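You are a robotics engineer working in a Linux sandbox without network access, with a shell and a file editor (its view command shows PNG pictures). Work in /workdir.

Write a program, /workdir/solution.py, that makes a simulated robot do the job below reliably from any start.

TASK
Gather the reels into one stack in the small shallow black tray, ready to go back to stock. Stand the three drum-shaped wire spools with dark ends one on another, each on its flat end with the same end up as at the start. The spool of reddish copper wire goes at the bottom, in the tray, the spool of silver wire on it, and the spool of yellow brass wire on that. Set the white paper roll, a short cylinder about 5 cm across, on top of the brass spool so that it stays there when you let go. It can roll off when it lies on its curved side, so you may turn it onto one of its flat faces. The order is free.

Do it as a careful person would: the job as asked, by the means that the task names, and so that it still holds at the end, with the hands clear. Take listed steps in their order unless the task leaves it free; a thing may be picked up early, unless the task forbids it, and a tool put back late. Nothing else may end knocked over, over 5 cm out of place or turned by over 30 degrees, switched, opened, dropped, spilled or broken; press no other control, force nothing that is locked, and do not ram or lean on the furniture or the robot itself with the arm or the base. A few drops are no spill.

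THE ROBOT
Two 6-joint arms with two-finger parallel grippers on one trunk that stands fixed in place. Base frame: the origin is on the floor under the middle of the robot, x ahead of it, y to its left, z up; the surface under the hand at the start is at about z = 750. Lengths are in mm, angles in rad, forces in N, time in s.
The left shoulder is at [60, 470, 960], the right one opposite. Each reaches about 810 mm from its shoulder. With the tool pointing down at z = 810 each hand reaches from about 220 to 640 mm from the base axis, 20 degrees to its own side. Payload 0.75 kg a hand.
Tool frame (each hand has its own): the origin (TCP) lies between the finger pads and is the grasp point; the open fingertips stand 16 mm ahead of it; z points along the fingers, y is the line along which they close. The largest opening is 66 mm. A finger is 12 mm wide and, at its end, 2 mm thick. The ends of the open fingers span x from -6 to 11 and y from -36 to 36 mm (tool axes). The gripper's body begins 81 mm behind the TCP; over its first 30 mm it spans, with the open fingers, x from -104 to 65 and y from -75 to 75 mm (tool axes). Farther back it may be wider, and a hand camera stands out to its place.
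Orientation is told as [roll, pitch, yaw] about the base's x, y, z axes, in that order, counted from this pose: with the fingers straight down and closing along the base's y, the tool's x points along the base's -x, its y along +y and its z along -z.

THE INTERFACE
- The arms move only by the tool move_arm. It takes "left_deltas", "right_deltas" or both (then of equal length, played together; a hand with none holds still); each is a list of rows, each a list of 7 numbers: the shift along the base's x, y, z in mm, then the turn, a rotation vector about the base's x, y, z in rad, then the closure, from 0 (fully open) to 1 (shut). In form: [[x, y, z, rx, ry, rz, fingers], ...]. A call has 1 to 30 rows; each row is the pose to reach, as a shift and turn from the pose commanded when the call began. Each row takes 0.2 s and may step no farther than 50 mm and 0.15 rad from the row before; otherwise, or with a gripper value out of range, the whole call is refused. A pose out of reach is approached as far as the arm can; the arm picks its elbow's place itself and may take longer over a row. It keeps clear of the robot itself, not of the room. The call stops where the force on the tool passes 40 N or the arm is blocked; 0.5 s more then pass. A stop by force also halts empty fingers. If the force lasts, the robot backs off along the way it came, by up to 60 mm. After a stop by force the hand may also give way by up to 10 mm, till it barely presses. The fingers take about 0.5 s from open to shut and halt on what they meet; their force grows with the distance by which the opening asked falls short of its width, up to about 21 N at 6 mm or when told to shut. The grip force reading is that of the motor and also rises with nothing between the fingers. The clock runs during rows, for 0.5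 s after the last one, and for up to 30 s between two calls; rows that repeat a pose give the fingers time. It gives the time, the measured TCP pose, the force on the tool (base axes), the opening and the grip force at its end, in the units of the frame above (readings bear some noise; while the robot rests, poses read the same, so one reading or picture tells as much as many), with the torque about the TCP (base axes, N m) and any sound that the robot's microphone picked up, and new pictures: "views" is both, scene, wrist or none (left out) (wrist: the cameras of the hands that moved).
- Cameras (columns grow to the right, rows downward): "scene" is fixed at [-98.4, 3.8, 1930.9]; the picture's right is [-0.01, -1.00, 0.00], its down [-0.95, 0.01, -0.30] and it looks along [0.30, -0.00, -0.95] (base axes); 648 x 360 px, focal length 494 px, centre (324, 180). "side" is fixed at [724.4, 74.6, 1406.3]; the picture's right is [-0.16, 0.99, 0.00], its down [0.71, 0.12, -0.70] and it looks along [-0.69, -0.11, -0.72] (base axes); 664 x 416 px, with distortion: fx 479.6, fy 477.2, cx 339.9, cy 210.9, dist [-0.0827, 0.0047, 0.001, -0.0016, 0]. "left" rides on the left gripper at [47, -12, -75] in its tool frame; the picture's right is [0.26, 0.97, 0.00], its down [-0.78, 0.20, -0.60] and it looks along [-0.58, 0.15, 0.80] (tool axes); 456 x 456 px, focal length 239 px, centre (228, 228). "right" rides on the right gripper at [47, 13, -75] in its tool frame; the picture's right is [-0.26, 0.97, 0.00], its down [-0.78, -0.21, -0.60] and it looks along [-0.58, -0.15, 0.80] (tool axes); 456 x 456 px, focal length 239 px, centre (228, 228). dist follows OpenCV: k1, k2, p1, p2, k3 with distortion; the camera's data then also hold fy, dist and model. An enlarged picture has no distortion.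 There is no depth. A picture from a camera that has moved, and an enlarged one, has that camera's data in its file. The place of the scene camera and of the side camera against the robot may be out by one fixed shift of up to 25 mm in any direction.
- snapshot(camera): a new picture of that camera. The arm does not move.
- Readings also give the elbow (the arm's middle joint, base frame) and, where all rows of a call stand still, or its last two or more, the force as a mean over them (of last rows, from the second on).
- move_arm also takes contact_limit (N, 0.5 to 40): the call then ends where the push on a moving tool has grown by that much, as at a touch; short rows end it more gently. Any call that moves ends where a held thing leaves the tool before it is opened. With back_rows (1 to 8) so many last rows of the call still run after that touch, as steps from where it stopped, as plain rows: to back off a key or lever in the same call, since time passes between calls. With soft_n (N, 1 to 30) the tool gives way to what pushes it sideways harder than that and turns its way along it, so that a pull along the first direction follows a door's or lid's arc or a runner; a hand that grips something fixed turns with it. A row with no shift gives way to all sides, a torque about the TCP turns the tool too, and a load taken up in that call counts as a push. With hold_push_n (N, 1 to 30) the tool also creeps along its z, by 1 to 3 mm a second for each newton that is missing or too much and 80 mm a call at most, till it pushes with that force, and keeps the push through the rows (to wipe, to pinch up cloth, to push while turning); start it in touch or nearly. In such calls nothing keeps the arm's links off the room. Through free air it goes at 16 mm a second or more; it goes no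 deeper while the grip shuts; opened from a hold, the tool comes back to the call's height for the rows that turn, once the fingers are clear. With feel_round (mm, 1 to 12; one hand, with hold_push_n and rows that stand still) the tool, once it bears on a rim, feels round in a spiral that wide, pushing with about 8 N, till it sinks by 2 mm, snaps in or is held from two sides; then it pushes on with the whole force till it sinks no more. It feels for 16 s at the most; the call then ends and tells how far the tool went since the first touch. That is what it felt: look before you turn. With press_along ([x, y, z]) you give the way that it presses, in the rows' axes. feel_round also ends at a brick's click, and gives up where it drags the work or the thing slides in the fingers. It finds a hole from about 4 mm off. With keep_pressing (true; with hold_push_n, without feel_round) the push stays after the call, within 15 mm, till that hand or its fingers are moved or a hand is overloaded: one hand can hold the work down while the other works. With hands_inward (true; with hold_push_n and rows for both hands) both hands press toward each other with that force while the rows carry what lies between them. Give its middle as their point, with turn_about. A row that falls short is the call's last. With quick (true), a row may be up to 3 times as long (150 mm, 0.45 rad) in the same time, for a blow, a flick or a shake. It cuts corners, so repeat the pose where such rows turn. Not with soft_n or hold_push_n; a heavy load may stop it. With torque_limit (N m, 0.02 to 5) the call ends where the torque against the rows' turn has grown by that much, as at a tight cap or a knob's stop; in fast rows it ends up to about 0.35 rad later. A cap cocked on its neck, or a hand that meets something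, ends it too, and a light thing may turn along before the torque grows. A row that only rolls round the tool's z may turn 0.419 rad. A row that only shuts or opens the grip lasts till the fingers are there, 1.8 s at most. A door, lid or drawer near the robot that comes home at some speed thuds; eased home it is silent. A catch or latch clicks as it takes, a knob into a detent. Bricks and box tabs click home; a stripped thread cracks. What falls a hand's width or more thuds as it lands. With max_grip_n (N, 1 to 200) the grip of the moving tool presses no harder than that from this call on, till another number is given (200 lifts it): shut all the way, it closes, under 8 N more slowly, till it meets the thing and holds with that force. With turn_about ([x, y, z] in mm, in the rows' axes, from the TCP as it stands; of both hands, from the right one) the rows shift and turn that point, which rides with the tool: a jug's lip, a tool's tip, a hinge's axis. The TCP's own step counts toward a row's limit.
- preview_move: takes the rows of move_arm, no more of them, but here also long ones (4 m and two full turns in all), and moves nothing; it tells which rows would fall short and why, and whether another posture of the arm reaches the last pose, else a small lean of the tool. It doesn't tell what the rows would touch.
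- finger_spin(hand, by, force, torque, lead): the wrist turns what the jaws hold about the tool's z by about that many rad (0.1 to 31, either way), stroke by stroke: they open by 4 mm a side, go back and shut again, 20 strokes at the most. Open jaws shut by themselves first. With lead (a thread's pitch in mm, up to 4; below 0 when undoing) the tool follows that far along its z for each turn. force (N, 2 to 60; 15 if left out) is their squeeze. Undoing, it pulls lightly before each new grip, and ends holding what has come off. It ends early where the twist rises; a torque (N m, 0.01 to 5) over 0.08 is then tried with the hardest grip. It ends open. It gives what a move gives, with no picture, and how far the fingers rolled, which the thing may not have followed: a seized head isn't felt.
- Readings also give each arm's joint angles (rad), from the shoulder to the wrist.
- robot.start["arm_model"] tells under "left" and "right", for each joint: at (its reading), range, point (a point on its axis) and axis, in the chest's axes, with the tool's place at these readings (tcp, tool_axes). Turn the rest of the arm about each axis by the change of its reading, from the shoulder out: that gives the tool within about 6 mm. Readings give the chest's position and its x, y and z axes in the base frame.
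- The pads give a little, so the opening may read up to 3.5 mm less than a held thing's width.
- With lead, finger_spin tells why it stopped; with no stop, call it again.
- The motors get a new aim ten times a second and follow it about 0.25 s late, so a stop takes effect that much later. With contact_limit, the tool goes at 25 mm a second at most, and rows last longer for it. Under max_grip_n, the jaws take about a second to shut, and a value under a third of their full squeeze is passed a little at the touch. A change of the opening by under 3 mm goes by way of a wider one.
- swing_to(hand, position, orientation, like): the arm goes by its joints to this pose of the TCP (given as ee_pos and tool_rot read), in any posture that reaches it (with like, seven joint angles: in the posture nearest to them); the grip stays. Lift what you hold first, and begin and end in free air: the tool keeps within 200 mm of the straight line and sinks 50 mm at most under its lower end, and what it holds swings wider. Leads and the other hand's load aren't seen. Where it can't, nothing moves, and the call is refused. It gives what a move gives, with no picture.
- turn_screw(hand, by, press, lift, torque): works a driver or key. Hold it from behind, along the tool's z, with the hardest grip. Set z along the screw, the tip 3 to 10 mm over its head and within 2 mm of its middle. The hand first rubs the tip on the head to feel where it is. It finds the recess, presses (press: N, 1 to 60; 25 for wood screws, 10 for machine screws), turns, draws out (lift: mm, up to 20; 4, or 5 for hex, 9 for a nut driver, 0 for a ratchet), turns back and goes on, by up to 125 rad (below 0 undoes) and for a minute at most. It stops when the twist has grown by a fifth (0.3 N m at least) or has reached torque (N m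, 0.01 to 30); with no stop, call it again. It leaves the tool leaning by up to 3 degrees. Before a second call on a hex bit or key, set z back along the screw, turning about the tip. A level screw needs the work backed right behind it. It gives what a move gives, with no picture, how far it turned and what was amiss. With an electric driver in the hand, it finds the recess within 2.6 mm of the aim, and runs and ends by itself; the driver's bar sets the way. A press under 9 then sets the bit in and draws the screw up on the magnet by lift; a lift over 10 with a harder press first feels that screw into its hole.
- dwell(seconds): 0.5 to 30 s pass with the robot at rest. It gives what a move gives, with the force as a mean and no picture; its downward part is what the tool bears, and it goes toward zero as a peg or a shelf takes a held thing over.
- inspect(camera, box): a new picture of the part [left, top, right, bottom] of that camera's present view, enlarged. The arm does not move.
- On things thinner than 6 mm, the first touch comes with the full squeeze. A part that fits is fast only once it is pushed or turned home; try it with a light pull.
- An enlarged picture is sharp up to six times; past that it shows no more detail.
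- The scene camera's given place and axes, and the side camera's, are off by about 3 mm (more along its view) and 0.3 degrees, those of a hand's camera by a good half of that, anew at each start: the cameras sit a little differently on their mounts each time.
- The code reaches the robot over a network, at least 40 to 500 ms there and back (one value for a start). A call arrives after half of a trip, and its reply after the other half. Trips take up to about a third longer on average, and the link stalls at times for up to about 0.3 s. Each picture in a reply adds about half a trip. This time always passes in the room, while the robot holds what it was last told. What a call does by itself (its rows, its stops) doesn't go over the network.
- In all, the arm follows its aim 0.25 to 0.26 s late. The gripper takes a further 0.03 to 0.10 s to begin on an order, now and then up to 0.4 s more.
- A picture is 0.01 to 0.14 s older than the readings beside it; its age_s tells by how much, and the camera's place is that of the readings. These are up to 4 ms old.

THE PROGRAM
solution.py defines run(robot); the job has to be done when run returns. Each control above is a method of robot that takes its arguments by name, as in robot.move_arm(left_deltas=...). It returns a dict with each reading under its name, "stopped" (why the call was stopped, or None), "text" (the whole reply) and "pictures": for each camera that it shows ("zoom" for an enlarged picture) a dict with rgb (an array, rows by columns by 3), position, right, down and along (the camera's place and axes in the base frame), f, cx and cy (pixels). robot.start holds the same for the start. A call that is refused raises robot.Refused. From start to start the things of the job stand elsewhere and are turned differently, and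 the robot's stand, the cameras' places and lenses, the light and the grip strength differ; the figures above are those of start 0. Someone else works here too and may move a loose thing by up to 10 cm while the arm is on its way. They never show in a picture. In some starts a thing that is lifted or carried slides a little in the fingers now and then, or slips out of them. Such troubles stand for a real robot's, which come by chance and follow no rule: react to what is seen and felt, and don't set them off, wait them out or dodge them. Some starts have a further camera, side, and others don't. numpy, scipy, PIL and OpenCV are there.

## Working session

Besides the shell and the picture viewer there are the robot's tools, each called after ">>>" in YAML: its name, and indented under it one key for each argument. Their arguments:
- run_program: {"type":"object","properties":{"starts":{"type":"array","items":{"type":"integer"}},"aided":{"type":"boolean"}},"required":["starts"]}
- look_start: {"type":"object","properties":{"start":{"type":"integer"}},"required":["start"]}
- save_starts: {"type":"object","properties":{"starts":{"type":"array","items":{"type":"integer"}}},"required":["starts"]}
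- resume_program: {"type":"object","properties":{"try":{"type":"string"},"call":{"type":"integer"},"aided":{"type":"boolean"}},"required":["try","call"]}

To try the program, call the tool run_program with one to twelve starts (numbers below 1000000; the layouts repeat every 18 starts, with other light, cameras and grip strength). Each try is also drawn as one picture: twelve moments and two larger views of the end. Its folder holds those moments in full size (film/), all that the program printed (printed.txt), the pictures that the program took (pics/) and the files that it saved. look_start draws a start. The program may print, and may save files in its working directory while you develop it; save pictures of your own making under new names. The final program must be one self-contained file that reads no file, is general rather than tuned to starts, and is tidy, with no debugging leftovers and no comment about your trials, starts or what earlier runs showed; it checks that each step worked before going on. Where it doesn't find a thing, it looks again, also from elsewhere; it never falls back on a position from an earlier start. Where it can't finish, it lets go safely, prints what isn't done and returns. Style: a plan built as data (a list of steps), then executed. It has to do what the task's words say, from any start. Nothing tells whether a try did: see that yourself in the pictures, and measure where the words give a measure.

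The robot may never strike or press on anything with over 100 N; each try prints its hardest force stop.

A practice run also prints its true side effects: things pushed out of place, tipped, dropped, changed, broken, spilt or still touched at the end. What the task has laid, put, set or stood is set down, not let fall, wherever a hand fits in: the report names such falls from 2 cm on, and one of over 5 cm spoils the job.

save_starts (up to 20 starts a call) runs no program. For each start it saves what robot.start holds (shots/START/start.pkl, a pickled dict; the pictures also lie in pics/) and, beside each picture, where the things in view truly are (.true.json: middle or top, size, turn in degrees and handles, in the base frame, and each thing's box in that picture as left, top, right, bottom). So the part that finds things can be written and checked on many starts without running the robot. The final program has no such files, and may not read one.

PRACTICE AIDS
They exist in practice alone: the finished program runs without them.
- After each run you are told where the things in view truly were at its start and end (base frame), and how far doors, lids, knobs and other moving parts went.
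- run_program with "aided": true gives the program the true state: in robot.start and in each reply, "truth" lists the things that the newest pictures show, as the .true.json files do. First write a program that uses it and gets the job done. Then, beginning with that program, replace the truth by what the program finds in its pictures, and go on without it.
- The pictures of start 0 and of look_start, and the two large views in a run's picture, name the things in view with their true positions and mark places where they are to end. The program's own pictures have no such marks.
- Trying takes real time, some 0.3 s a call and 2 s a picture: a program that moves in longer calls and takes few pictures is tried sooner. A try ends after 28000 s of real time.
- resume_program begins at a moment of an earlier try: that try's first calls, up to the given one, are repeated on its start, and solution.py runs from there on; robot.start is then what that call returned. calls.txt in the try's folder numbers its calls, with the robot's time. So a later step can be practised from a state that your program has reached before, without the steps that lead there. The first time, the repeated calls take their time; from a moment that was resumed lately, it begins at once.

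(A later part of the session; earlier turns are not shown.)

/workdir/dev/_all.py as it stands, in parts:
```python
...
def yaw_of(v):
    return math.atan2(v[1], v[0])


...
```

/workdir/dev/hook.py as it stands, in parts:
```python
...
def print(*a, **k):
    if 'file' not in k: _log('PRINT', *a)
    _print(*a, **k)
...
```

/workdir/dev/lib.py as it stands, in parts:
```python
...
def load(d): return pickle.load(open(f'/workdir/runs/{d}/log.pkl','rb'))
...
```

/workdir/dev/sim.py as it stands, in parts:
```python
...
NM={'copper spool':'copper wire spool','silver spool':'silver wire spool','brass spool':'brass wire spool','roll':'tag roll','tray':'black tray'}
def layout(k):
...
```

```bash
cd /workdir; cat src/50_plan.py; cat src/60_job.py
```

```text
# ---------------------------------------------------------------- planning

PAD = np.array([4.0, 0.0, 0.0])     # the middle of the finger pads, in the tool frame
OPEN_HAND = hand_points(66.0)
TWISTS = np.linspace(-1.8, 1.8, 13)


def strain(arm, pose):
    """How awkward a pose is for an arm: 0 if it is easy, infinite if it is out of reach."""
    stretch = np.linalg.norm(arm.chain.reach(pose))
    if stretch > 578:
        return math.inf
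    q, miss = arm.chain.posture(pose)
    spare = min((q - arm.chain.limits[:, 0]).min(), (arm.chain.limits[:, 1] - q).min())
    if miss > 1 or spare < 0.2 or q[4] < 0.25:
        return math.inf
    return (3 * ramp(stretch, 520, 578) + 2 * ramp(q[4], 0.7, 0.25) + ramp(spare, 0.6, 0.2)
            + 0.05 * arm.chain.twist(pose) ** 2)


def crowding(bench, points, without=()):
    """How near the points come to other things: 0 if they have room, infinite if they would touch."""
    room = clearance(points, bench.posts(without))
    if room < 2:
        return math.inf
    return 3 * ramp(room, 25, 3) + min(ramp(clearance(points, bench.clutter()), 5, -20), 3)


def best_first(options):
    """The possible ones of options, rows that begin with a cost, without that cost."""
    return [option[1:] for option in sorted(options, key=lambda option: option[0]) if option[0] < math.inf]


def vantages(bench, arms, point, height, without=()):
    """Arms and poses that give a free, slanting view of the point, the best first."""
    options = []
    for arm, twist, tilt in itertools.product(arms, TWISTS, (0.0, 0.25)):
        yaw = arm.chain.bearing(point) + twist
        axes = tool_axes(yaw, tilt)
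        pose = Pose(point + axes @ (130, 0, -height), axes)
        sight = np.linspace(point - 30 * heading(yaw) - 8 * UP, (pose * arm.mount).p, 20)
        cost = ramp(clearance(sight, bench.posts(without)), 25, 0) + 0.4 * arm.parked + tilt
        options.append((cost + strain(arm, pose) + crowding(bench, pose.apply(OPEN_HAND)), arm, pose))
    return best_first(options)


def is_upright(pose):
    return abs(pose.R[2, 2]) > 0.7


@dataclass
class Grasp:
    """A way to take a thing across its diameter and to stand it on its end."""
    arm: Arm
    yaw: float          # for a lying thing, counted from its axis
    tilt: float
    tip: float          # by how much the tilt changes on the way
    end_yaw: float = 0.0

    def pose(self, thing):
        """The tool's pose as the fingers close."""
        if is_upright(thing.pose):
            axes = tool_axes(self.yaw, self.tilt)
            point = thing.pose.p + max(23 - thing.shape.height / 2, thing.shape.height / 2 - 10) * UP
        else:
            yaw = yaw_of(thing.pose.R[:, 2]) + self.yaw
            axes = tool_axes(yaw, self.tilt)
            point = thing.pose.p + 4 * np.sign(self.tip) * heading(yaw)
        return Pose(point - axes @ PAD, axes)

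    def end_pose(self, grip, thing, base):
        """The tool's pose at which the thing, held at grip, stands on the base."""
        axes = tool_axes(self.end_yaw, self.tilt + self.tip)
        axis = axes @ grip.R[:, 2]
        axes = turn_onto(axis * np.sign(axis[2]), UP) @ axes
        return Pose(base.seat + thing.shape.height / 2 * UP - axes @ grip.p, axes)


def setting_cost(bench, grasp, grip, thing, base):
    pose = grasp.end_pose(grip, thing, base)
    cost = crowding(bench, pose.apply(OPEN_HAND), [thing] + base.pile()[:-1]) + strain(grasp.arm, pose)
    if cost < math.inf and grasp.tip > 0:
        cost += strain(grasp.arm, Pose(pose.p, tool_axes(grasp.end_yaw, 0.65))) / 3
    return cost


def straight_wrist_cost(arm, start, end, tilt):
    """The cost of spinning the hand past the way that the arm points, somewhere from start to end."""
    poses = [Pose(point + 30 * UP, tool_axes(arm.chain.bearing(point), tilt)) for point in np.linspace(start, end, 3)]
    return 2 * ramp(min(arm.chain.posture(pose)[0][4] for pose in poses), 0.6, 0.3)


def grasps(bench, thing, base):
    """The ways to take the thing to the base, the best first."""
    upright = is_upright(thing.pose)
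    if upright:
        leans = [(tilt, 0.0, 2 * (tilt - 0.2) ** 2) for tilt in np.linspace(-0.3, 0.6, 7)]
    else:
        leans = [(tilt, math.pi / 2, 3 * (tilt + 0.35) ** 2) for tilt in np.linspace(-0.5, 0.0, 5)]
        leans += [(tilt, -math.pi / 2, 2.0) for tilt in (0.3, 0.45, 0.6)]
    options = []
    for arm, (tilt, tip, lean_cost) in itertools.product(bench.arms, leans):
        end_twists = wrap(TWISTS + math.pi * (tip < 0))
        end_yaws = arm.chain.bearing(base.seat) + end_twists
        grip = Grasp(arm, 0.0, tilt, tip).pose(thing).inverse() * thing.pose
        end_costs = [setting_cost(bench, Grasp(arm, 0.0, tilt, tip, yaw), grip, thing, base) for yaw in end_yaws]
        passing = straight_wrist_cost(arm, thing.pose.p, base.seat, tilt)
        for yaw in arm.chain.bearing(thing.pose.p) + TWISTS if upright else (0.0, math.pi):
            pose = Grasp(arm, yaw, tilt, tip).pose(thing)
            twist = arm.chain.twist(pose)
            costs = end_costs + 0.12 * np.abs(end_twists - twist) + passing * (end_twists * twist < 0.01)
            cost = lean_cost + costs.min() + 0.6 * math.sin(twist) ** 2
            if cost < math.inf:
                cost += crowding(bench, pose.apply(OPEN_HAND), thing.pile()[:-1] or [thing]) + strain(arm, pose)
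                options.append((cost, Grasp(arm, yaw, tilt, tip, end_yaws[costs.argmin()])))
    return [way for way, in best_first(options)]


def load_points(arm):
    return (arm.pose * arm.grip).apply(arm.held.shape.hull())


def body_points(arm):
    """The hand and its load, in the tool frame."""
    load = arm.grip.apply(arm.held.shape.hull()) if arm.held else np.zeros((0, 3))
    return np.vstack([hand_points(arm.gap), load])


def outlooks(bench, arm, base, goal):
    """Poses near the goal from which the camera sees the base past the hand's load, the best first."""
    view = arm.masked(arm.picture)
    view.cover(load_points(arm), 0.02)
    side, options = goal.R[:, 1], []
    for ahead, aside, above in itertools.product((-60, -30, 0, 30), (-75, -45, 0, 45, 75), (30, 55)):
        pose = goal.shifted(ahead * np.cross(side, UP) + aside * side + above * UP)
        view.camera = pose * arm.mount
        whole = base.shape.edges(base.pose.inverse().apply(view.camera.p))[2].sum()
        hidden = 1 - view.outline(base.shape, base.pose)[3].sum() / whole
        cost = 4 * hidden + 0.006 * np.linalg.norm(pose.p - goal.p) + crowding(bench, pose.apply(body_points(arm)))
        options.append((cost + strain(arm, pose), pose))
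    return [pose for pose, in best_first(options)]


def drawn_in(chain, pose, limit):
    """The pose, shifted level toward the shoulder if the wrist would be farther from it than limit."""
    reach = chain.reach(pose)
    out = np.linalg.norm(reach[:2])
    return pose.shifted(min(0.0, math.sqrt(limit ** 2 - reach[2] ** 2) - out) * heading(yaw_of(reach)))


def route(bench, arm, goal, floor):
    """Poses from the hand to the goal, level at the height floor and rising over what is in the way."""
    start, chain, body = arm.pose, arm.chain, body_points(arm)
    posts, clutter = bench.posts(), bench.clutter()
    limit = max(545.0, *(np.linalg.norm(chain.reach(pose)) for pose in (start, goal)))

    def swing(point):
        return wrap(chain.bearing(point) - chain.bearing(start.p))

    def is_clear(pose):
        points = pose.apply(body)
        return clearance(points, posts) > 22 and clearance(points, clutter) > 0 and points[:, 2].min() > TABLE_Z + 15

    spin = chain.twist(goal) - chain.twist(start)
    lean = turn_vector(turn(-(spin + swing(goal.p)) * UP) @ goal.R @ start.R.T)
    turning = abs(spin) + np.linalg.norm(lean)
    count = math.ceil(max(np.linalg.norm((goal.p - start.p)[:2]) / 25, turning / 0.09, 1))
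    # The hand spins while its fingers are at their steepest, which keeps the wrist from going straight.
    rising, share = goal.R[2, 2] > start.R[2, 2], (abs(spin) + 0.01) / (turning + 0.02)
    poses = []
    for t in np.linspace(0, 1, count + 1):
        early = t if rising else 1 - t
        parts = np.clip([early / share, (early - share) / (1 - share)], 0, 1)
        spun, leant = parts if rising else 1 - parts
        point = np.r_[(start.p + t * (goal.p - start.p))[:2], floor]
        pose = Pose(point, turn((swing(point) + spun * spin) * UP) @ turn(leant * lean) @ start.R)
        while pose.p[2] < 1000 and not is_clear(drawn_in(chain, pose, limit)):
            pose = pose.shifted(5 * UP)
        poses.append(pose)
    needs = np.array([pose.p[2] for pose in poses])
    needs[[0, -1]] = np.maximum(needs[[0, -1]], [start.p[2], goal.p[2]])
    apart = np.abs(np.subtract.outer(np.arange(count + 1), np.arange(count + 1)))
    heights = (needs - 20.0 * np.maximum(apart - 1, 0)).max(1)
    return [drawn_in(chain, Pose([*pose.p[:2], z], pose.R), limit) for pose, z in zip(poses, heights)] + [goal]


# --------------------------------------------------------------------- job

SAFE_Z = 880.0      # an empty hand travels at least this high
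WORK_AREA = np.array([400.0, 0.0, TABLE_Z]), (215.0, 470.0)
SWEEP = [np.array([x, y, TABLE_Z]) for x, way in ((280, 1), (450, -1)) for y in way * np.array([300, 100, -100, -300])]
GOOD_FIT, DIM_FIT = 0.64, 0.42    # the support that an outline needs against the bench, and against the tray


class Setback(Exception):
    """A step did not work out; it may be tried again."""


class Job:
    def __init__(self, robot):
        self.arms = [Arm(robot, side) for side in ("left", "right")]
        self.scene = SceneCamera(robot)
        shapes = {"tray": TRAY, **dict.fromkeys(WIRES, SPOOL), "roll": ROLL}
        self.things = {name: Thing(name, shape) for name, shape in shapes.items()}
        self.bench = Bench(self.arms, list(self.things.values()))
        self.tray = self.things["tray"]
        self.checked, self.hands_free = True, True

    # ---- moving

    def moved(self, arm, stopped):
        arm.parked = False
        if arm.held and arm.gap < 2 * arm.held.shape.radius - 15:
            raise Setback(f"the {self.lose_load(arm).name} left the fingers")
        if stopped:
            self.checked = False
            raise Setback(f"the {arm.side} arm was stopped: {stopped}")

    def move(self, arm, *goals, **options):
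        self.moved(arm, arm.move(*goals, **options))

    def park(self, arm):
        if not arm.parked:
            out = np.sign(arm.chain.shoulder[1])
            self.move(arm, *route(self.bench, arm, Pose([300, 400 * out, 1000], tool_axes(-0.5 * out, 0)), SAFE_Z))
            arm.parked = True

    def travel(self, arm, goal):
        """Take the hand to the goal: high when it is empty, and no higher than need be when it holds something."""
        for other in self.arms:
            if other is not arm:
                self.park(other)
        floor = min(arm.pose.p[2], goal.p[2]) if arm.held else SAFE_Z
        self.move(arm, *route(self.bench, arm, goal, floor))

    def hover(self, arm, goal, above, look, tolerance):
        """Come to rest over a goal that is renewed after each look, within tolerance along the tool's x and y."""
        def misses():
            off, side = (goal().p - arm.pose.p), arm.pose.R[:, 1]
            return np.abs([off @ np.cross(side, UP), off @ side]) / tolerance

        for attempt in range(5):
            if arm.pose.p[2] < goal().p[2] + above + 8:
                self.move(arm, goal().shifted((above + 14) * UP), goal().shifted(above * UP), pace=8)
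            else:
                self.move(arm, goal().shifted(above * UP), pace=8)
            look()
            off = arm.pose.step_to(goal().shifted(above * UP))
            if np.linalg.norm(off[:2]) < 4 + attempt and np.linalg.norm(off[3:]) < 0.04 + 0.005 * attempt:
                for trim in range(4):
                    if misses().max() < 1 + 0.15 * (attempt + trim):
                        return
                    self.moved(arm, arm.creep(Pose([*goal().p[:2], arm.pose.p[2]], goal().R), SIDEWAYS))
        raise Setback(f"the {arm.side} hand doesn't come to rest where it should")

    def lower(self, arm, goal, beyond):
        """Go straight down till the hand is at the goal or something bears it; returns how far above the goal it is."""
        for extra in (0, 2, 4):
            height = arm.pose.p[2]
            self.moved(arm, arm.creep(goal.shifted(-(beyond + extra) * UP), DOWNWARD))
            if arm.pose.p[2] < goal.p[2] + 2.5 - beyond / 3 or arm.pose.p[2] > height - 0.5:
                break
        return arm.pose.p[2] - goal.p[2]

    def rise(self, arm, by):
        self.moved(arm, arm.creep(arm.pose.shifted(by * UP), DOWNWARD))

    # ---- seeing

    def watch(self, arm, point, height=130.0, without=(), turned=0):
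        """Go where the camera has a good view of the point; turned asks for another side of it."""
        poses = []
        for arm, pose in vantages(self.bench, [arm] if arm else self.arms, point, height, without):
            if all(np.linalg.norm(pose.p - other.p) > 80 for other in poses) and arm.reaches([pose]):
                poses.append(pose)
                if len(poses) > turned:
                    self.travel(arm, pose)
                    if arm.mount_support < 0.85:
                        arm.calibrate()
                    return arm
        return None

    def picture(self, arm, *things):
        """A picture, enlarged round where the things should be."""
        self.bench.loosen(arm)
        spare = max(8 + 3 * np.sqrt(np.diag(self.bench.doubt(arm, thing))[:2].max()) for thing in things)
        points = [thing.pose.apply(thing.shape.hull(spare)) for thing in things]
        view = arm.view(np.vstack(points + ([load_points(arm)] if arm.held else [])))
        if arm.held:
            self.measure_grip(arm, view)
            view.cover(load_points(arm), 0.012)
        return view

    def measure(self, arm, view, thing):
        """Fit the thing near where it should be and, if it is there, learn from that."""
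        doubt = 4 * (self.bench.doubt(arm, thing) + np.diag(FIT_FLOOR ** 2))
        wide = np.sqrt(np.diag(doubt))
        heights = (0,) if wide[2] < 5 else 0.6 * wide[2] * np.array([-1, 0, 1])
        yaws = (0,) if wide[5] < 0.08 or (thing.shape.cylinders and is_upright(thing.pose)) else (-0.07, 0, 0.07)
        poses = [thing.pose.nudged(np.array([0, 0, z, 0, 0, yaw])) for z in heights for yaw in yaws]
        starts = [thing.pose] + starts_near(view, thing.shape, poses, 4 + 1.5 * wide[:2].max())
        fit = fit_shape(view, thing.shape, starts, np.linalg.inv(doubt), thing.pose, self.bench.occluders(thing))
        off = thing.pose.step_to(fit.pose)
        found = (fit.support > (DIM_FIT if thing.base else GOOD_FIT) and fit.seen > 0.25
                 and off @ np.linalg.solve(doubt, off) < 14)
        if found:
            self.bench.learn(arm, thing, fit)
        return found

    def measure_pile(self, arm, top):
        """Measure the tray and the top of the pile in it; returns those of them that are seen."""
        view = self.picture(arm, *top.pile())
        return [thing for thing in dict.fromkeys([self.tray, top]) if self.measure(arm, view, thing)]

    def measure_grip(self, arm, view):
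        """See where the load sits in the fingers; it may have slid or swung there."""
        expected, side = arm.pose * arm.grip, arm.pose.R[:, 1]
        axes = np.kron(np.eye(2), arm.pose.R)
        prior = axes @ np.diag(1 / np.array([5, 1.5, 5, 0.04, 0.12, 0.04]) ** 2) @ axes.T
        poses = [expected.nudged(np.r_[-sink * UP, swing * side]) for sink in (0, 5, 10) for swing in (-0.12, 0, 0.12)]
        starts = [expected] + starts_near(view, arm.held.shape, poses, 6)
        fit = fit_shape(view, arm.held.shape, starts, prior, expected)
        if fit.support > DIM_FIT:
            arm.grip = arm.pose.inverse() * fit.pose

    def require(self, arm, thing):
        """Make sure that the thing is where it should be."""
        if not self.measure(arm, self.picture(arm, thing), thing):
            thing.forget()
            raise Setback(f"the {thing.name} is not where it was")

    def lose_load(self, arm):
        thing, arm.held, self.checked = arm.held, None, False
        thing.last = arm.pose * arm.grip
        return thing

    def floor_under(self, point):
        """The point on the bench, or on the tray's floor, that lies under this one."""
        tray = self.tray.pose
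        inside = tray and (np.abs(tray.inverse().apply(point)[:2]) < (TRAY_L / 2 - 20, TRAY_W / 2 - 20)).all()
        return np.r_[point[:2], TABLE_Z + (TRAY_FLOOR if inside else 0)]

    def fit_resting(self, view, shape, point, reach, hops=8):
        """The best fit of a shape that rests in any way near the point."""
        floor = np.r_[point[:2], TABLE_Z] if shape is TRAY else self.floor_under(point)
        poses = sum(shape.rests(floor), [])
        if hops:
            poses += [pose.shifted(z * UP) for pose in poses[:1] if shape.cylinders for z in (-8, 0, 8)]
        return fit_shape(view, shape, starts_near(view, shape, poses, reach), spread(20, 0.06, 0.3, 12), hops=hops)

    def sightings(self, eye, view, shape, centre, reach, wanted):
        """Places in the view that still look like the shape when enlarged, and where no known thing stands."""
        def is_new(point, taken):
            return all(np.linalg.norm((point - other)[:2]) > 35 for other in taken)

        taken = [thing.pose.p for thing in self.bench.known() if thing.shape.cylinders and shape.cylinders]
        guesses = [guess for poses in shape.rests(centre) for guess in search_shape(view, shape, poses, reach, 7)]
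        fits = [self.fit_resting(view, shape, guess.p, 8, hops=0) for guess in guesses if is_new(guess.p, taken)]
        found = []
        for fit in sorted(fits, reverse=True)[:wanted + 5]:
            if len(found) < wanted and fit.support > 0.45 and is_new(fit.pose.p, taken + found):
                fit = self.fit_resting(eye.view(fit.pose.apply(shape.hull(20))), shape, fit.pose.p, 14)
                if fit.support > 0.58 and fit.seen > 0.3 and is_new(fit.pose.p, taken + found):
                    found.append(fit.pose.p)
        return [(shape, point) for point in found]

    def examine(self, shape, point):
        """Look closely at a sighting, from other sides too if need be, and enter it under its name."""
        for turned in range(3):
            arm = self.watch(None, np.r_[point[:2], TABLE_Z + 15], turned=turned)
            if arm is None:
                return
            self.bench.loosen(arm)
            view = arm.view(Pose(point).apply(shape.hull(40)))
            fit = self.fit_resting(view, shape, point, 45)
            name = wire_colour(view, fit.pose) if shape is SPOOL else "tray" if shape is TRAY else "roll"
            if fit.support > GOOD_FIT + 0.04 and fit.seen > 0.6 and name:
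                floor = np.r_[fit.pose.p[:2], TABLE_Z] if shape is TRAY else self.floor_under(fit.pose.p)
                rest = min(sum(shape.rests(floor), []), key=lambda pose: np.abs(pose.R - fit.expected.R).sum())
                thing, riders = self.things[name], self.top().pile()[:-1] if shape is TRAY else []
                thing.forget()
                self.bench.put(thing, rest, spread(30, 0.006, 0.3, 0.5))
                self.bench.learn(arm, thing, fit)
                for rider in riders:
                    self.bench.put(rider, Pose(np.r_[thing.pose.p[:2], rider.pose.p[2]]), spread(8, 0.02, 0.15, 1.5))
                return

    # ---- steps

    def missing(self):
        return [thing for thing in self.things.values() if thing.pose is None]

    def top(self):
        return max(self.things.values(), key=lambda thing: len(thing.pile()))

    def find_things(self):
        """Find what is missing: near where it last was, then in the scene picture, then all over the bench."""
        last_places = [np.r_[thing.last.p[:2], TABLE_Z] for thing in self.missing() if thing.last]
        for place in last_places + [None] + SWEEP:
            shapes = [thing.shape for thing in self.missing()]
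            if not shapes:
                break
            if place is None:
                for arm in self.arms:
                    self.park(arm)
                eye, (centre, reach) = self.scene, WORK_AREA
            else:
                eye, centre, reach = self.watch(None, place, 230.0), place, (125.0, 125.0)
            if eye:
                view = eye.view()
                seen = [sighting for shape in dict.fromkeys(shapes)
                        for sighting in self.sightings(eye, view, shape, centre, reach, shapes.count(shape))]
                for shape, point in sorted(seen, key=lambda sighting: sighting[1][1]):
                    self.examine(shape, point)
        if self.missing():
            raise Setback("can't find the " + ", the ".join(thing.name for thing in self.missing()))

    def stack(self, thing, base):
        grasp = next((way for way in grasps(self.bench, thing, base)[:12]
                      if way.arm.reaches([way.pose(thing).shifted(80 * UP), way.pose(thing)])), None)
        if grasp is None:
            raise Setback(f"no arm can take the {thing.name} to the {base.name}")
        self.take(grasp, thing)
        self.set_on(grasp, base)

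    def take(self, grasp, thing):
        arm, shape = grasp.arm, thing.shape
        top = max(post[3] for post in shape.footprint(thing.pose))
        above = top + 29 - grasp.pose(thing).p[2]
        self.travel(arm, grasp.pose(thing).shifted((above + 40) * UP))
        if arm.mount_support < 0.85:
            arm.calibrate()
        self.require(arm, thing)
        self.hover(arm, lambda: grasp.pose(thing), above, lambda: self.require(arm, thing),
                   (2.0, 0.3 * (33 - shape.radius)))
        if self.lower(arm, grasp.pose(thing), 0.0) > 5:
            raise Setback(f"the fingers met something on their way down round the {thing.name}")
        arm.set_fingers(1.0)
        if not 2 * shape.radius - 12 < arm.gap < 2 * shape.radius + 3:
            thing.forget()
            raise Setback(f"the fingers didn't close on the {thing.name}")
        arm.held, arm.grip = thing, arm.pose.inverse() * thing.pose
        arm.grip.p[1] = 0.0
        thing.forget()
        self.rise(arm, 25)
        self.measure_grip(arm, arm.view(load_points(arm)))

    def set_on(self, grasp, base):
        arm, thing = grasp.arm, grasp.arm.held

        def goal():
            return grasp.end_pose(arm.grip, thing, base)

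        if setting_cost(self.bench, grasp, arm.grip, thing, base) == math.inf:
            raise Setback(f"the {thing.name} sits badly in the fingers")
        self.checked = False
        for pose in outlooks(self.bench, arm, base, goal())[:12:4]:
            self.travel(arm, pose)
            if base in self.measure_pile(arm, base):
                break
        else:
            raise Setback(f"the {base.name} is not where it was")
        self.travel(arm, goal().shifted(26 * UP))
        for _ in range(3):
            self.hover(arm, goal, 12, lambda: self.measure_pile(arm, base), (1.8, 1.8))
            self.lower(arm, goal(), 3.0)
            if not self.measure_pile(arm, base):
                raise Setback(f"the {base.name} is no longer under the {thing.name}")
            off = arm.pose.p - goal().p
            if np.linalg.norm(off[:2]) < 4.5 and abs(off[2]) < 6:
                break
        else:
            raise Setback(f"the {thing.name} doesn't settle on the {base.name}")
        standing = np.r_[(arm.pose * arm.grip).p[:2], base.seat[2] + thing.shape.height / 2]
        self.bench.put(thing, Pose(standing), spread(4, 0.02, 0.15, 1.5))
        thing.base = base
        self.let_go(arm)

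    def let_go(self, arm):
        arm.held = None
        arm.set_fingers(0.0)
        self.rise(arm, 28)
        self.move(arm, arm.pose.shifted(28 * UP), pace=14)

    def check_pile(self):
        """See that the topmost thing stands level and centred on its base."""
        top, seen = self.top(), []
        for turned in range(3 if top.base else 1):
            arm = self.watch(None, top.seat - 10 * UP, without=top.pile(), turned=turned)
            seen += self.measure_pile(arm, top) if arm else []
            if top in seen:
                break
        else:
            lost = top if self.tray in seen else self.tray
            lost.forget()
            raise Setback(f"the {lost.name} is not where it was")
        if top.base:
            along, across, _ = top.base.pose.inverse().apply(top.pose.p)
            top.askew = math.hypot(along / (4 if top.base is self.tray else 1), across) > 8
        self.checked = True

    def free_hands(self):
        """After a setback: set down what a hand holds, where it took it, and draw the hands back."""
        for arm in self.arms:
            if arm.held:
                thing = arm.held
                goal = thing.last * arm.grip.inverse()
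                self.travel(arm, goal.shifted(25 * UP))
                self.lower(arm, goal, 6.0)
            if not arm.parked:
                self.let_go(arm)
        self.hands_free = True


# -------------------------------------------------------------------- plan

@dataclass
class Step:
    what: str
    action: object
    done: object
    names: tuple = ()


def stacking(name, base):
    return Step(f"stand the {name} on the {base}", Job.stack,
                lambda job, thing, base: thing.base is base and not thing.askew, (name, base))


# The first step that isn't done is taken next, so the first three come round again whenever they are needed.
PLAN = [
    Step("free the hands", Job.free_hands, lambda job: job.hands_free),
    Step("find the tray, the spools and the roll", Job.find_things, lambda job: not job.missing()),
    Step("see that the stack stands", Job.check_pile, lambda job: job.checked),
    stacking("copper spool", "tray"),
    stacking("silver spool", "copper spool"),
    stacking("brass spool", "silver spool"),
    stacking("roll", "brass spool"),
]
SETBACKS = 8


def run(robot):
    job = Job(robot)

    def things(step):
        return [job.things[name] for name in step.names]

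    def left_to_do():
        return [step for step in PLAN if not step.done(job, *things(step))]

    setbacks = 0
    while left_to_do() and setbacks < SETBACKS:
        step = left_to_do()[0]
        try:
            step.action(job, *things(step))
        except Setback as why:
            print(f"While trying to {step.what}: {why}.")
            setbacks += 1
            job.hands_free = False
    for arm in job.arms:
        job.park(arm)
    print("Not done: " + "; ".join(step.what for step in left_to_do()) + "." if left_to_do() else "The stack stands.")
```

```bash
cd /workdir; cat dev/hook.py; cat dev/sim.py; cat dev/log.sh; cat dev/mont.py; ls runs dev
```

```text
# ---- development hooks
import pickle as _pk, time as _tm, traceback as _tb
_out = open('out.txt', 'w', buffering=1); _ims = []; _st = dict(t=0, truth={}, n=0); _dump = []
_NM = {'copper spool': 'copper wire spool', 'silver spool': 'silver wire spool', 'brass spool': 'brass wire spool', 'roll': 'tag roll', 'tray': 'black tray'}
def _log(*a): print('%5.0f' % _st['t'], *a, file=_out)
def _r(v, n=1): return '[' + ' '.join('%.*f' % (n, x) for x in v) + ']'
def _draw(view, shape, fit, others, label):
    im = np.ascontiguousarray((np.clip(view.rgb / 255, 0, 1) ** .7 * 255).astype(np.uint8))
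    im[view.mask == 0] = im[view.mask == 0] * .75 + np.array([0, 0, 50])
    for u in view.outline(shape, fit.pose, others)[1]:
        cv2.circle(im, tuple(int(x) for x in u.round()), 1, (255, 0, 0) if fit.support > GOOD_FIT else (255, 0, 255), -1)
    cv2.putText(im, label, (3, 20), 0, .7, (0, 160, 0), 2, cv2.LINE_AA)
    cv2.imwrite('v%03d.jpg' % len(_ims), im[..., ::-1], [1, 80]); _ims.append(label)
_fit = fit_shape
def fit_shape(view, shape, starts, prior, expected=None, others=(), hops=8):
    f = _fit(view, shape, starts, prior, expected, others, hops)
    if hops:
        who = _tb.extract_stack(limit=2)[0].name; e = f.expected.step_to(f.pose)
        _log('    v%03d %-12s %-6s sup %.2f seen %.2f d %s %s sd %s' % (len(_ims), who, type(shape).__name__[:6], f.support, f.seen, _r(e[:3]), _r(np.degrees(e[3:])), _r(np.sqrt(np.diag(np.linalg.inv(prior)))[:3] / 2)))
        if _DUMP: _pk.dump((cv2.imencode('.png', view.rgb.astype(np.uint8))[1], view.mask, view.focal, view.centre, (view.camera.p, view.camera.R), type(shape).__name__, [(s.p, s.R) for s in starts], prior, expected and (expected.p, expected.R), [(type(s).__name__, p.p, p.R) for s, p in others], (f.pose.p, f.pose.R), f.support), open('f%03d.pkl' % len(_ims), 'wb'))
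        _draw(view, shape, f, others, '%d %s %.2f' % (len(_ims), who[:9], f.support))
    return f
_DUMP = True
def _wrap(cls, name, show=None):
    f = getattr(cls, name)
    def g(self, *a, **k):
        d = ' '.join(getattr(x, 'name', None) or getattr(x, 'side', None) or (isinstance(x, Grasp) and '%s yaw %.2f tilt %.2f tip %.1f' % (x.arm.side, x.yaw, x.tilt, x.tip)) or (isinstance(x, np.ndarray) and _r(x, 0)) or '' for x in a)
        if not show: _log(name, d)
        r = f(self, *a, **k)
        if show: _log('  ', name, show(self, r, *a))
        return r
    setattr(cls, name, g)
for _n in ('take', 'set_on', 'check_pile', 'examine', 'free_hands', 'lose_load'): _wrap(Job, _n)
def _res(self, r, arm, goal): e = goal.step_to(arm.pose); return '%s to %s off %s %.1fdeg gap %.1f' % (arm.side[0], _r(goal.p, 0), _r(e[:3]), np.degrees(np.linalg.norm(e[3:])), arm.gap)
_wrap(Job, 'travel', _res)
def _res2(self, r, goal, *a): e = goal.step_to(self.pose); return '%s off %s (tool y %.1f) %.1fdeg' % (self.side[0], _r(e[:3]), e[:3] @ self.pose.R[:, 1], np.degrees(np.linalg.norm(e[3:])))
_wrap(Arm, 'creep', _res2)
_mv = Job.move
def _mv2(self, arm, *g, **k):
    _mv(self, arm, *g, **k)
    if k.get('pace') == 8: _log('   approach', _res2(arm, None, g[-1]))
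Job.move = _mv2
_wrap(Job, 'lower', lambda s, r, arm, h, b: 'z off %.1f gap %.1f F %s' % (r, arm.gap, _st.get(arm.side + '_force')))
_wrap(Arm, 'set_fingers', lambda s, r, c: 'gap %.1f grip %s at %s' % (s.gap, _st.get(s.side + '_grip_force'), _r(s.pose.p)))
_wrap(Job, 'measure_grip', lambda s, r, arm, v: '%s axis %s' % (_r(arm.grip.p), _r(arm.grip.R[:, 2], 2)))
_moves = []
_send = Arm.send
def _send2(self, aims, **k):
    q0, sag = self.q.copy(), self.lag.values.copy()
    r = _send(self, aims, **k)
    _moves.append(dict(t=_st['t'], side=self.side, q0=q0, q=self.q.copy(), sag=sag, aims=[(a.p, a.R) for a in aims], read=(self.read.p, self.read.R), held=self.held and self.held.name, stopped=r, force=_st.get(self.side + '_force')))
    return r
Arm.send = _send2
class _Robot:
    def __init__(s, r): s._r = r; s.start = r.start; s.Refused = r.Refused
    def __getattr__(s, n):
        f = getattr(s._r, n)
        def g(**k):
            r = f(**k)
            _st['t'] = r.get('time_s', _st['t']); _st.update({x: r[x] for x in r if x.endswith('force')})
            if r.get('stopped'): _log('STOPPED', r['stopped'])
            snd = [l for l in r.get('text', '').split('\n') if 'sound' in l.lower() or 'heard' in l.lower() or 'thud' in l.lower()]
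            if snd: _log('SOUND', snd)
            if n == 'preview_move' and 'fall short' in r['text']: _log('PREVIEW', r['text'][:150])
            for x in r.get('truth') or []:
                if x['name'] in _NM.values() and 'centre' in x:
                    old = _st['truth'].get(x['name'])
                    if old is None or np.abs(np.array(old) - x['centre']).max() > 1: _log('TRUTH', x['name'], x['centre'], x.get('yaw'))
                    _st['truth'][x['name']] = x['centre']
            return r
        return g
for _s in PLAN: _s.action = getattr(Job, _s.action.__name__)
_run = run
_print = print
def print(*a, **k):
    if 'file' not in k: _log('PRINT', *a)
    _print(*a, **k)
def run(robot):
    t = _tm.time()
    try: _run(_Robot(robot))
    finally: _pk.dump((_moves, {k: v for k, v in robot.start.items() if k != 'pictures'}), open('moves.pkl', 'wb')); _log('real %.0f s' % (_tm.time() - t))
# geometry-only dry run of the plan: checks the routes
exec(open('/workdir/dev/lib.py').read())
NM={'copper spool':'copper wire spool','silver spool':'silver wire spool','brass spool':'brass wire spool','roll':'tag roll','tray':'black tray'}
def layout(k):
    T={}
    for f in glob.glob(f'/workdir/shots/{k}/pics/*.true.json')+glob.glob(f'/workdir/shots/{k}/*.true.json'):
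        j=json.load(open(f)); j=j if isinstance(j,list) else j.get('things',j)
        for n,m in NM.items():
            t=truth(j,m)
            if t: T[n]=t[1]
            elif n=='tray':
                for x in j:
                    if x['name']==m and n not in T: T[n]=Pose([*x['top'][:2],750],turn(UP*math.radians(x['yaw'])))
    return T
class Fake:
    def __init__(s,start): s.start=start
class Stat: pass
def dry(k,T,verbose=False):
    job=Job(Fake(pickle.load(open(f'/workdir/shots/{k}/start.pkl','rb'))))
    st=dict(stretch=0,q5=9,spare=9,jump=0,room=99,rows=0,high=0); notes=[]
    def follow(arm,path,free):
        for q0,q in zip(path,path[1:]):
            t=arm.chain.forward(q)[0]
            st['stretch']=max(st['stretch'],np.linalg.norm(arm.chain.reach(t))); st['q5']=min(st['q5'],q[4]); st['jump']=max(st['jump'],abs(q-q0).max())
            st['spare']=min(st['spare'],(q-arm.chain.limits[:,0]).min(),(arm.chain.limits[:,1]-q).min()); st['rows']+=1
            if arm.held: st['high']=max(st['high'],(t*arm.grip).apply(arm.held.shape.hull())[:,2].min()-750)
        if len(sys.argv)<6 and path[:,4].min()<.4:
            i=path[:,4].argmin(); d=lambda q:(lambda t:'%s tilt %.2f tw %.2f st %.0f q5 %.2f'%(t.p.round(),math.acos(-t.R[2,2]),arm.chain.twist(t),np.linalg.norm(arm.chain.reach(t)),q[4]))(arm.chain.forward(q)[0])
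            print(k,arm.side,arm.held and arm.held.name,i,len(path),d(path[0]),'|',d(path[i]),'|',d(path[-1]))
        arm.q=path[-1]; arm.take_pose(arm.chain.forward(arm.q)[0])
    Arm.follow=follow; Arm.reaches=lambda s,p:True; Arm.calibrate=lambda s:None
    def fingers(s,c): s.closure=c; s.gap=2*job._t.shape.radius-3 if c else 66
    Arm.set_fingers=fingers; Arm.view=lambda s,p=None:None
    job.measure_grip=lambda *a:None; job.require=lambda *a:None; job.measure_pile=lambda a,t:[job.tray,t]
    for n,p in T.items(): job.bench.put(job.things[n],p,spread(1,.01,.01))
    take=job.take
    def tk(g,t): job._t=t; notes.append('%s%+.1f/%.2f%s'%(g.arm.side[0],g.arm.chain.twist(g.pose(t)),g.tilt,'!' if g.tip<0 else '')); take(g,t)
    job.take=tk
    try:
        for s in PLAN[3:]:
            job.stack(*[job.things[n] for n in s.names]); job.check_pile()
        for a in job.arms: job.park(a)
    except Setback as e: notes.append('FAIL '+str(e))
    return st,notes
if __name__=='__main__':
    for k in map(int,sys.argv[1:]):
        T=layout(k)
        if len(T)<5: print(k,'incomplete',list(T)); continue
        st,n=dry(k,T); print(k,' '.join('%s %.2f'%(a,b) if b<10 else '%s %.0f'%(a,b) for a,b in st.items() if a!='room'),*n,flush=True)
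#!/bin/bash
# log.sh run t0 t1 [grep -v pattern]
awk -v a=$2 -v b=$3 '$1>=a && $1<=b' /workdir/runs/$1/out.txt | grep -v 'measure_grip \[' | grep -Ev "${4:-zzzz}" | sed 's/  */ /g; s/ wire spool//' | cut -c1-140
import sys
from PIL import Image, ImageDraw
def mont(files,out,cols=3,size=None):
    ims=[Image.open(f).convert('RGB') for f in files]
    if size: ims=[i.resize((size,int(i.height*size/i.width))) for i in ims]
    w=max(i.width for i in ims); h=max(i.height for i in ims)
    rows=(len(ims)+cols-1)//cols
    m=Image.new('RGB',(w*cols,h*rows))
    for k,(i,f) in enumerate(zip(ims,files)):
        m.paste(i,((k%cols)*w,(k//cols)*h)); ImageDraw.Draw(m).text(((k%cols)*w+3,(k//cols)*h+3),f.split('/')[-1],fill=(255,0,0))
    m.save(out)
if __name__=='__main__':
    mont(sys.argv[4:],sys.argv[1],int(sys.argv[2]),int(sys.argv[3]) or None)
dev:
_all.py
an1.py
an10.py
an11.py
an12.py
an13.py
an14.py
an15.py
an16.py
an17.py
an18.py
an19.py
an2.py
an20.py
an21.py
an22.py
an23.py
an24.py
an25.py
an26.py
an27.py
an28.py
an29.py
an3.py
an30.py
an4.py
an40.py
an41.py
an42.py
an43.py
an5.py
an6.py
an7.py
an8.py
an9.py
ds.py
exp5.py
exp_base.py
fing.pkl
fit0.py
fits.pkl
hook.py
kin.py
lib.py
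log.sh
meas.pkl
mk.sh
mont.py
sim.py
summ.py
x_data.py
x_move.py

runs:
002_start0
003_start1
003_start5
004_start2
005_start18
005_start19
005_start20
005_start21
005_start22
005_start23
005_start24
005_start25
005_start26
006_start18
007_start18
007_start19
008_start18
009_start19
009_start20
009_start21
009_start22
010_start22
010_start23
010_start24
010_start25
010_start26
010_start27
010_start28
010_start29
```

```bash
cd /workdir; cat > dev/an50.py <<'E'
exec(open('/workdir/dev/sim.py').read().split("if __name__")[0])
for k in range(18):
    T=layout(k)
    print(k,' '.join('%s(%.0f,%.0f%s)'%(n[:3],p.p[0],p.p[1],',%.0f'%np.degrees(yaw_of(p.R[:,0] if n=='tray' else p.R[:,2])) if n in('tray','roll') else '') for n,p in T.items()))
E
python3 dev/an50.py; cat dev/lib.py; python3 dev/mont.py view/a.png 2 648 shots/{0,5,10,13}/pics/*scene.png; ls shots/10 shots/10/pics
```

```text
0 cop(294,57) sil(242,-50) bra(357,169) rol(336,-179,-160) tra(396,-20,-89)
1 cop(220,-8) sil(279,-104) bra(317,156) rol(306,-332,130) tra(393,-23,-93)
2 cop(252,67) sil(273,-104) bra(335,239) rol(376,-126,91) tra(385,30,86)
3 cop(245,130) sil(218,-99) bra(371,215) rol(287,-323,22) tra(388,-59,102)
4 cop(387,120) sil(343,-59) bra(433,285) rol(475,-215,-41) tra(505,59,87)
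5 cop(337,-15) sil(313,-156) bra(372,96) rol(455,-296,-69) tra(454,-120,92)
6 cop(306,214) sil(285,-37) bra(406,237) rol(473,-113,-107) tra(425,24,152)
7 cop(248,127) sil(227,-81) bra(357,235) rol(424,-48,-122) tra(376,86,115)
8 cop(252,92) sil(241,-140) bra(340,110) rol(386,-252,-173) tra(378,-16,-107)
9 cop(233,89) sil(222,-124) bra(294,175) rol(235,-262,-31) tra(391,33,-73)
10 cop(324,27) sil(352,-226) bra(408,133) rol(463,-216,96) tra(448,-20,-73)
11 cop(287,97) sil(386,-111) bra(411,225) rol(465,-302,-154) tra(456,26,-79)
12 cop(343,11) sil(298,-119) bra(379,205) rol(419,-206,-71) tra(437,-63,-90)
13 cop(322,147) sil(297,-74) bra(386,254) rol(320,-266,10) tra(412,-22,-87)
14 cop(309,76) sil(228,-120) bra(362,211) rol(296,-310,-96) tra(381,-53,-109)
15 cop(301,120) sil(337,-92) bra(372,265) rol(431,-296,102) tra(453,19,96)
16 cop(247,21) sil(249,-136) bra(288,140) rol(367,-255,74) tra(376,-23,108)
17 cop(244,110) sil(233,-60) bra(273,197) rol(239,-277,14) tra(398,31,74)
import glob, pickle, sys, json, time
_src=''.join(open(f).read() for f in sorted(glob.glob('/workdir/src/[0-9]*.py')))
exec(compile(_src,'/workdir/dev/_all.py','exec')); open('/workdir/dev/_all.py','w').write(_src)
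np.set_printoptions(suppress=True,linewidth=200,precision=1)
def load(d): return pickle.load(open(f'/workdir/runs/{d}/log.pkl','rb'))
def rpose(r,h): return Pose(r[h+'_ee_pos'],Rotation.from_euler('xyz',r[h+'_tool_rot']).as_matrix()@FINGERS_DOWN)
def truth(things,name):
    for x in things:
        if x['name']==name and 'centre' in x:
            c=np.array(x['centre']); y=math.radians(x['yaw'])
            if 'spool' in name: return SPOOL,Pose(c)
            if 'tray' in name: return TRAY,Pose([c[0],c[1],750],turn(UP*y))
            return ROLL,Pose(c,turn(UP*y)@turn([0,math.pi/2,0]))
def draw(view,items,scale=1,crop=None,gamma=.7,label=''):
    im=(np.clip(view.rgb/255,0,1)**gamma*255).astype(np.uint8)
    im[view.mask==0]=im[view.mask==0]*.7+np.array([0,0,60])
    o=np.zeros(2)
    if crop is not None:
        c,half,size=crop; scale=size/(2*half); o=np.array(c)-half
        im=cv2.warpAffine(im,np.array([[scale,0,-o[0]*scale],[0,scale,-o[1]*scale]]),(size,size),flags=cv2.INTER_CUBIC)
    elif scale!=1: im=cv2.warpAffine(im,np.array([[scale,0,0],[0,scale,0.]]),(int(im.shape[1]*scale),int(im.shape[0]*scale)),flags=cv2.INTER_CUBIC)
    im=np.ascontiguousarray(im)
    for it in items:
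        shape,pose,col=it[:3]
        for u in view.outline(shape,pose,it[3] if len(it)>3 else ())[1]:
            u=((u-o)*scale).round().astype(int); cv2.rectangle(im,tuple(map(int,u)),tuple(map(int,u+(0,1))),col,-1)
    cv2.putText(im,label,(3,12),0,.42,(255,60,0),1,cv2.LINE_AA)
    return im
def sheet(ims,cols,name='a'):
    h=max(i.shape[0] for i in ims); w=max(i.shape[1] for i in ims); rows=(len(ims)+cols-1)//cols
    m=np.zeros((rows*h,cols*w,3),np.uint8)
    for k,i in enumerate(ims): m[(k//cols)*h:(k//cols)*h+i.shape[0],(k%cols)*w:(k%cols)*w+i.shape[1]]=i
    cv2.imwrite(f'/workdir/view/{name}.png',m[...,::-1])
shots/10:
pics
start.pkl

shots/10/pics:
000_left.json
000_left.png
000_left.true.json
000_right.json
000_right.png
000_right.true.json
000_scene.json
000_scene.png
000_scene.true.json
000_side.json
000_side.png
000_side.true.json
```

View /workdir/view/a.png

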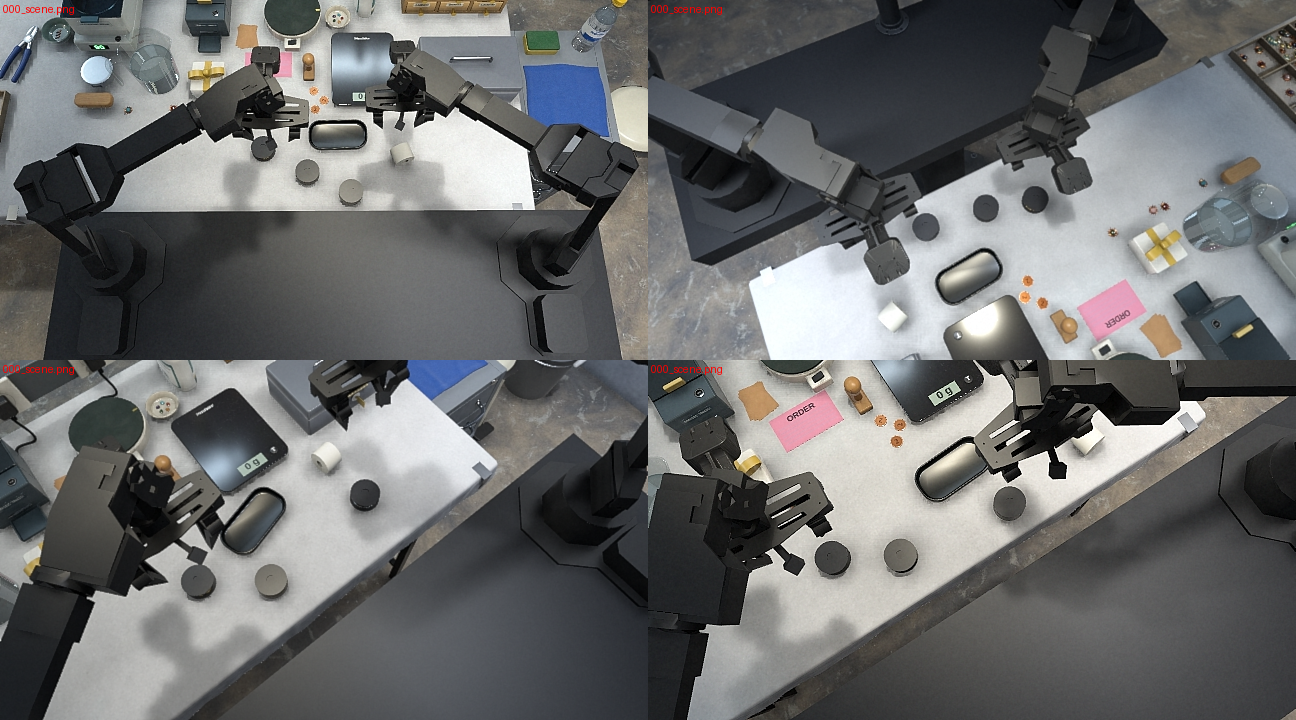

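```bash
cd /workdir; cat > dev/an51.py <<'E'
exec(open('/workdir/dev/sim.py').read().split("if __name__")[0])
R={}
for k in range(18):
    T=layout(k); far=max(p.p[0] for p in T.values()); seen={}
    for f in glob.glob(f'/workdir/shots/{k}/pics/*.true.json'):
        j=json.load(open(f)); j=j if isinstance(j,list) else j.get('things',j)
        for x in j:
            if 'centre' in x and 'size' in x: seen[x['name']]=x
            elif 'top' in x and 'size' in x and x['name'] not in seen: seen[x['name']]=dict(x,centre=[x['top'][0],x['top'][1],x['top'][2]-x['size'][2]/2])
    for n,x in seen.items():
        if n in NM.values(): continue
        c,s,a=x['centre'],x['size'],math.radians(x.get('yaw',0))
        half=(abs(math.cos(a))*s[0]+abs(math.sin(a))*s[1])/2
        R.setdefault(n,[]).append((c[0]-half-far,c[0]-half,c[1],c[2]+s[2]/2))
for n,r in sorted(R.items(),key=lambda a:np.min(np.array(a[1])[:,0])):
    r=np.array(r)
    if abs(r[:,2]).min()<760 and r[:,0].min()<260: print('%-28s n%2d gap %4.0f..%4.0f x %4.0f..%4.0f y %4.0f..%4.0f top %.0f'%(n[:28],len(r),r[:,0].min(),r[:,0].max(),r[:,1].min(),r[:,1].max(),r[:,2].min(),r[:,2].max(),r[:,3].max()))
E
python3 dev/an51.py; dev/log.sh 010_start28 0 75 TRUTH | head -40; ls runs/010_start28 runs/010_start28/pics | head -20
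```

```text
 12 v000 fit_resting Tray sup 0.94 seen 1.00 d [0.5 0.7 -1.8] [-0.5 -0.9 2.2] sd [10.0 10.0 6.0]
 12 v001 fit_resting Spool sup 0.83 seen 1.00 d [0.1 -0.2 0.6] [0.1 -0.2 -0.1] sd [10.0 10.0 6.0]
 12 v002 fit_resting Spool sup 0.83 seen 1.00 d [-0.3 1.4 -3.2] [0.6 0.3 0.3] sd [10.0 10.0 6.0]
 12 v003 fit_resting Spool sup 0.83 seen 1.00 d [1.0 -1.3 2.2] [0.0 -0.3 -0.1] sd [10.0 10.0 6.0]
 12 v004 fit_resting Roll sup 0.60 seen 1.00 d [0.3 2.3 -4.9] [-0.0 -0.6 -0.9] sd [10.0 10.0 6.0]
 12 examine [352 -226 764]
 23 travel r to [252 -310 895] off [1.0 -0.7 2.0] 0.3deg gap 66.0
 23 v005 calibrate Finger sup 0.97 seen 1.00 d [0.5 -0.0 -2.8] [-0.0 -0.0 0.0] sd [1.2 1.2 1.2]
 23 v006 fit_resting Spool sup 0.79 seen 1.00 d [3.8 3.6 -4.9] [0.5 -0.7 0.1] sd [10.0 10.0 6.0]
 23 examine [447 -20 748]
 28 travel r to [362 -119 895] off [0.8 -1.7 6.6] 0.8deg gap 66.0
 28 v007 fit_resting Tray sup 0.89 seen 1.00 d [2.4 0.9 -1.5] [-0.2 -0.4 2.6] sd [10.0 10.0 6.0]
 28 examine [324 25 768]
 31 travel r to [263 -89 895] off [0.5 0.2 -0.5] 0.1deg gap 66.0
 31 v008 fit_resting Spool sup 0.82 seen 1.00 d [-2.2 -5.0 7.4] [0.0 0.1 -0.0] sd [10.0 10.0 6.0]
 31 examine [408 132 765]
 35 travel r to [328 -5 859] off [-1.2 0.5 2.2] 0.4deg gap 66.0
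 35 v009 fit_resting Spool sup 0.85 seen 1.00 d [1.2 0.3 -0.4] [-0.0 -0.1 0.1] sd [10.0 10.0 6.0]
 35 examine [623 310 770]
 47 travel l to [498 345 895] off [-0.5 1.9 4.2] 0.5deg gap 66.0
 47 v010 calibrate Finger sup 0.95 seen 1.00 d [-1.3 1.5 2.0] [-0.0 -0.0 0.1] sd [1.2 1.2 1.2]
 47 v011 fit_resting Roll sup 0.49 seen 1.00 d [9.0 -0.7 -13.6] [2.1 -0.1 -2.2] sd [10.0 10.0 6.0]
 53 travel l to [518 234 895] off [0.2 0.1 4.7] 0.5deg gap 66.0
 53 v012 fit_resting Roll sup 0.51 seen 1.00 d [10.7 9.1 -17.7] [-0.2 -2.7 -3.6] sd [10.0 10.0 6.0]
 61 travel l to [573 430 895] off [-1.3 -6.6 -0.6] 0.4deg gap 65.5
 61 v013 fit_resting Roll sup 0.38 seen 1.00 d [-4.4 12.5 13.6] [-2.5 0.0 0.1] sd [10.0 10.0 6.0]
 68 travel l to [177 380 980] off [1.8 0.9 1.8] 0.4deg gap 66.0
 74 travel l to [214 212 980] off [-0.3 1.1 1.8] 0.4deg gap 66.0
 74 v014 fit_resting Roll sup 0.23 seen 1.00 d [-5.1 14.9 8.8] [0.9 -1.8 -5.2] sd [10.0 10.0 6.0]
 74 v015 fit_resting Roll sup 0.21 seen 0.84 d [0.5 1.5 1.1] [0.4 -0.8 -3.6] sd [10.0 10.0 6.0]
 74 v016 fit_resting Roll sup 0.22 seen 1.00 d [-3.1 10.2 3.0] [0.9 -2.0 -5.7] sd [10.0 10.0 6.0]
 74 v017 fit_resting Roll sup 0.24 seen 1.00 d [-2.6 3.3 1.6] [0.2 -1.2 -4.8] sd [10.0 10.0 6.0]
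 74 v018 fit_resting Roll sup 0.21 seen 1.00 d [-3.6 0.7 -4.0] [0.6 -0.8 8.2] sd [10.0 10.0 6.0]
 74 v019 fit_resting Roll sup 0.20 seen 1.00 d [-2.6 7.8 10.6] [0.3 -0.0 -2.1] sd [10.0 10.0 6.0]
runs/010_start28:
calls.txt
f000.pkl
f001.pkl
f002.pkl
f003.pkl
f004.pkl
f005.pkl
f006.pkl
f007.pkl
f008.pkl
f009.pkl
f010.pkl
f011.pkl
f012.pkl
f013.pkl
f014.pkl
f015.pkl
f016.pkl
f017.pklTraceback (most recent call last):
  File "/workdir/dev/an51.py", line 9, in <module>
    elif 'top' in x and 'size' in x and x['name'] not in seen: seen[x['name']]=dict(x,centre=[x['top'][0],x['top'][1],x['top'][2]-x['size'][2]/2])
                                                                                                                                  ~~~~~~~~~^^^
IndexError: list index out of range
```

```bash
cd /workdir; python3 - <<'E'
import json
j=json.load(open('shots/10/pics/000_scene.true.json')); j=j if isinstance(j,list) else j.get('things',j)
for x in j[:60]:
    print({k:v for k,v in x.items() if k not in('box',)}) if x['name'] in ('black tray','tag roll') or 'jug' in x['name'] or 'gift' in x['name'] else None
E
sed -i "s/x\['top'\]\[2\]-x\['size'\]\[2\]\/2\])/(x['top'][2]+750)\/2],size=[*x['size'][:2],x['top'][2]-750])/" dev/an51.py; sed -i "s/if 'centre' in x and 'size' in x:/if 'centre' in x and len(x.get('size',[]))==3:/" dev/an51.py; python3 dev/an51.py; ls runs/010_start28/pics | head -5
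```

```text
{'name': 'black tray', 'top': [448.0, -20.0, 754.0], 'size': [144.0, 74.0], 'yaw': -73.0}
{'name': 'tag roll', 'centre': [463.0, -216.0, 775.0], 'size': [40.0, 50.0, 50.0], 'yaw': 96.0, 'tilt': 0, 'foot_top_z': [750.0, 800.0]}
{'name': 'black tray', 'centre': [448.0, -20.0, 758.0], 'size': [150.0, 80.0, 16.0], 'yaw': -73.0, 'tilt': 0, 'foot_top_z': [750.0, 766.0]}
malachite wrapped pendant    n18 gap   32..  94 x  456.. 556 y  215.. 365 top 758
rose quartz wrapped pendant  n 9 gap   32..  94 x  456.. 506 y  330.. 430 top 758
turquoise wrapped pendant    n 1 gap   35..  35 x  508.. 508 y  578.. 578 top 758
garnet wrapped pendant       n 8 gap   38.. 100 x  462.. 512 y  359.. 459 top 758
water jug                    n 7 gap   50.. 112 x  474.. 574 y  415.. 565 top 894
bench scale                  n 7 gap   62..  99 x  475.. 525 y -140.. -90 top 768
cash box                     n 4 gap   66..  98 x  478.. 528 y -405..-355 top 804
coin                         n17 gap   68.. 147 x  460.. 609 y  -35.. 142 top 752
box lid                      n14 gap   79.. 141 x  503.. 603 y  265.. 415 top 823
gift box                     n12 gap   83.. 145 x  507.. 607 y  265.. 415 top 796
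rubber stamp                 n13 gap  141.. 178 x  554.. 654 y    5.. 155 top 828
order card                   n10 gap  143.. 182 x  567.. 667 y  115.. 265 top 752
000_left.json
000_left.png
000_right.json
000_right.png
000_scene.json
```

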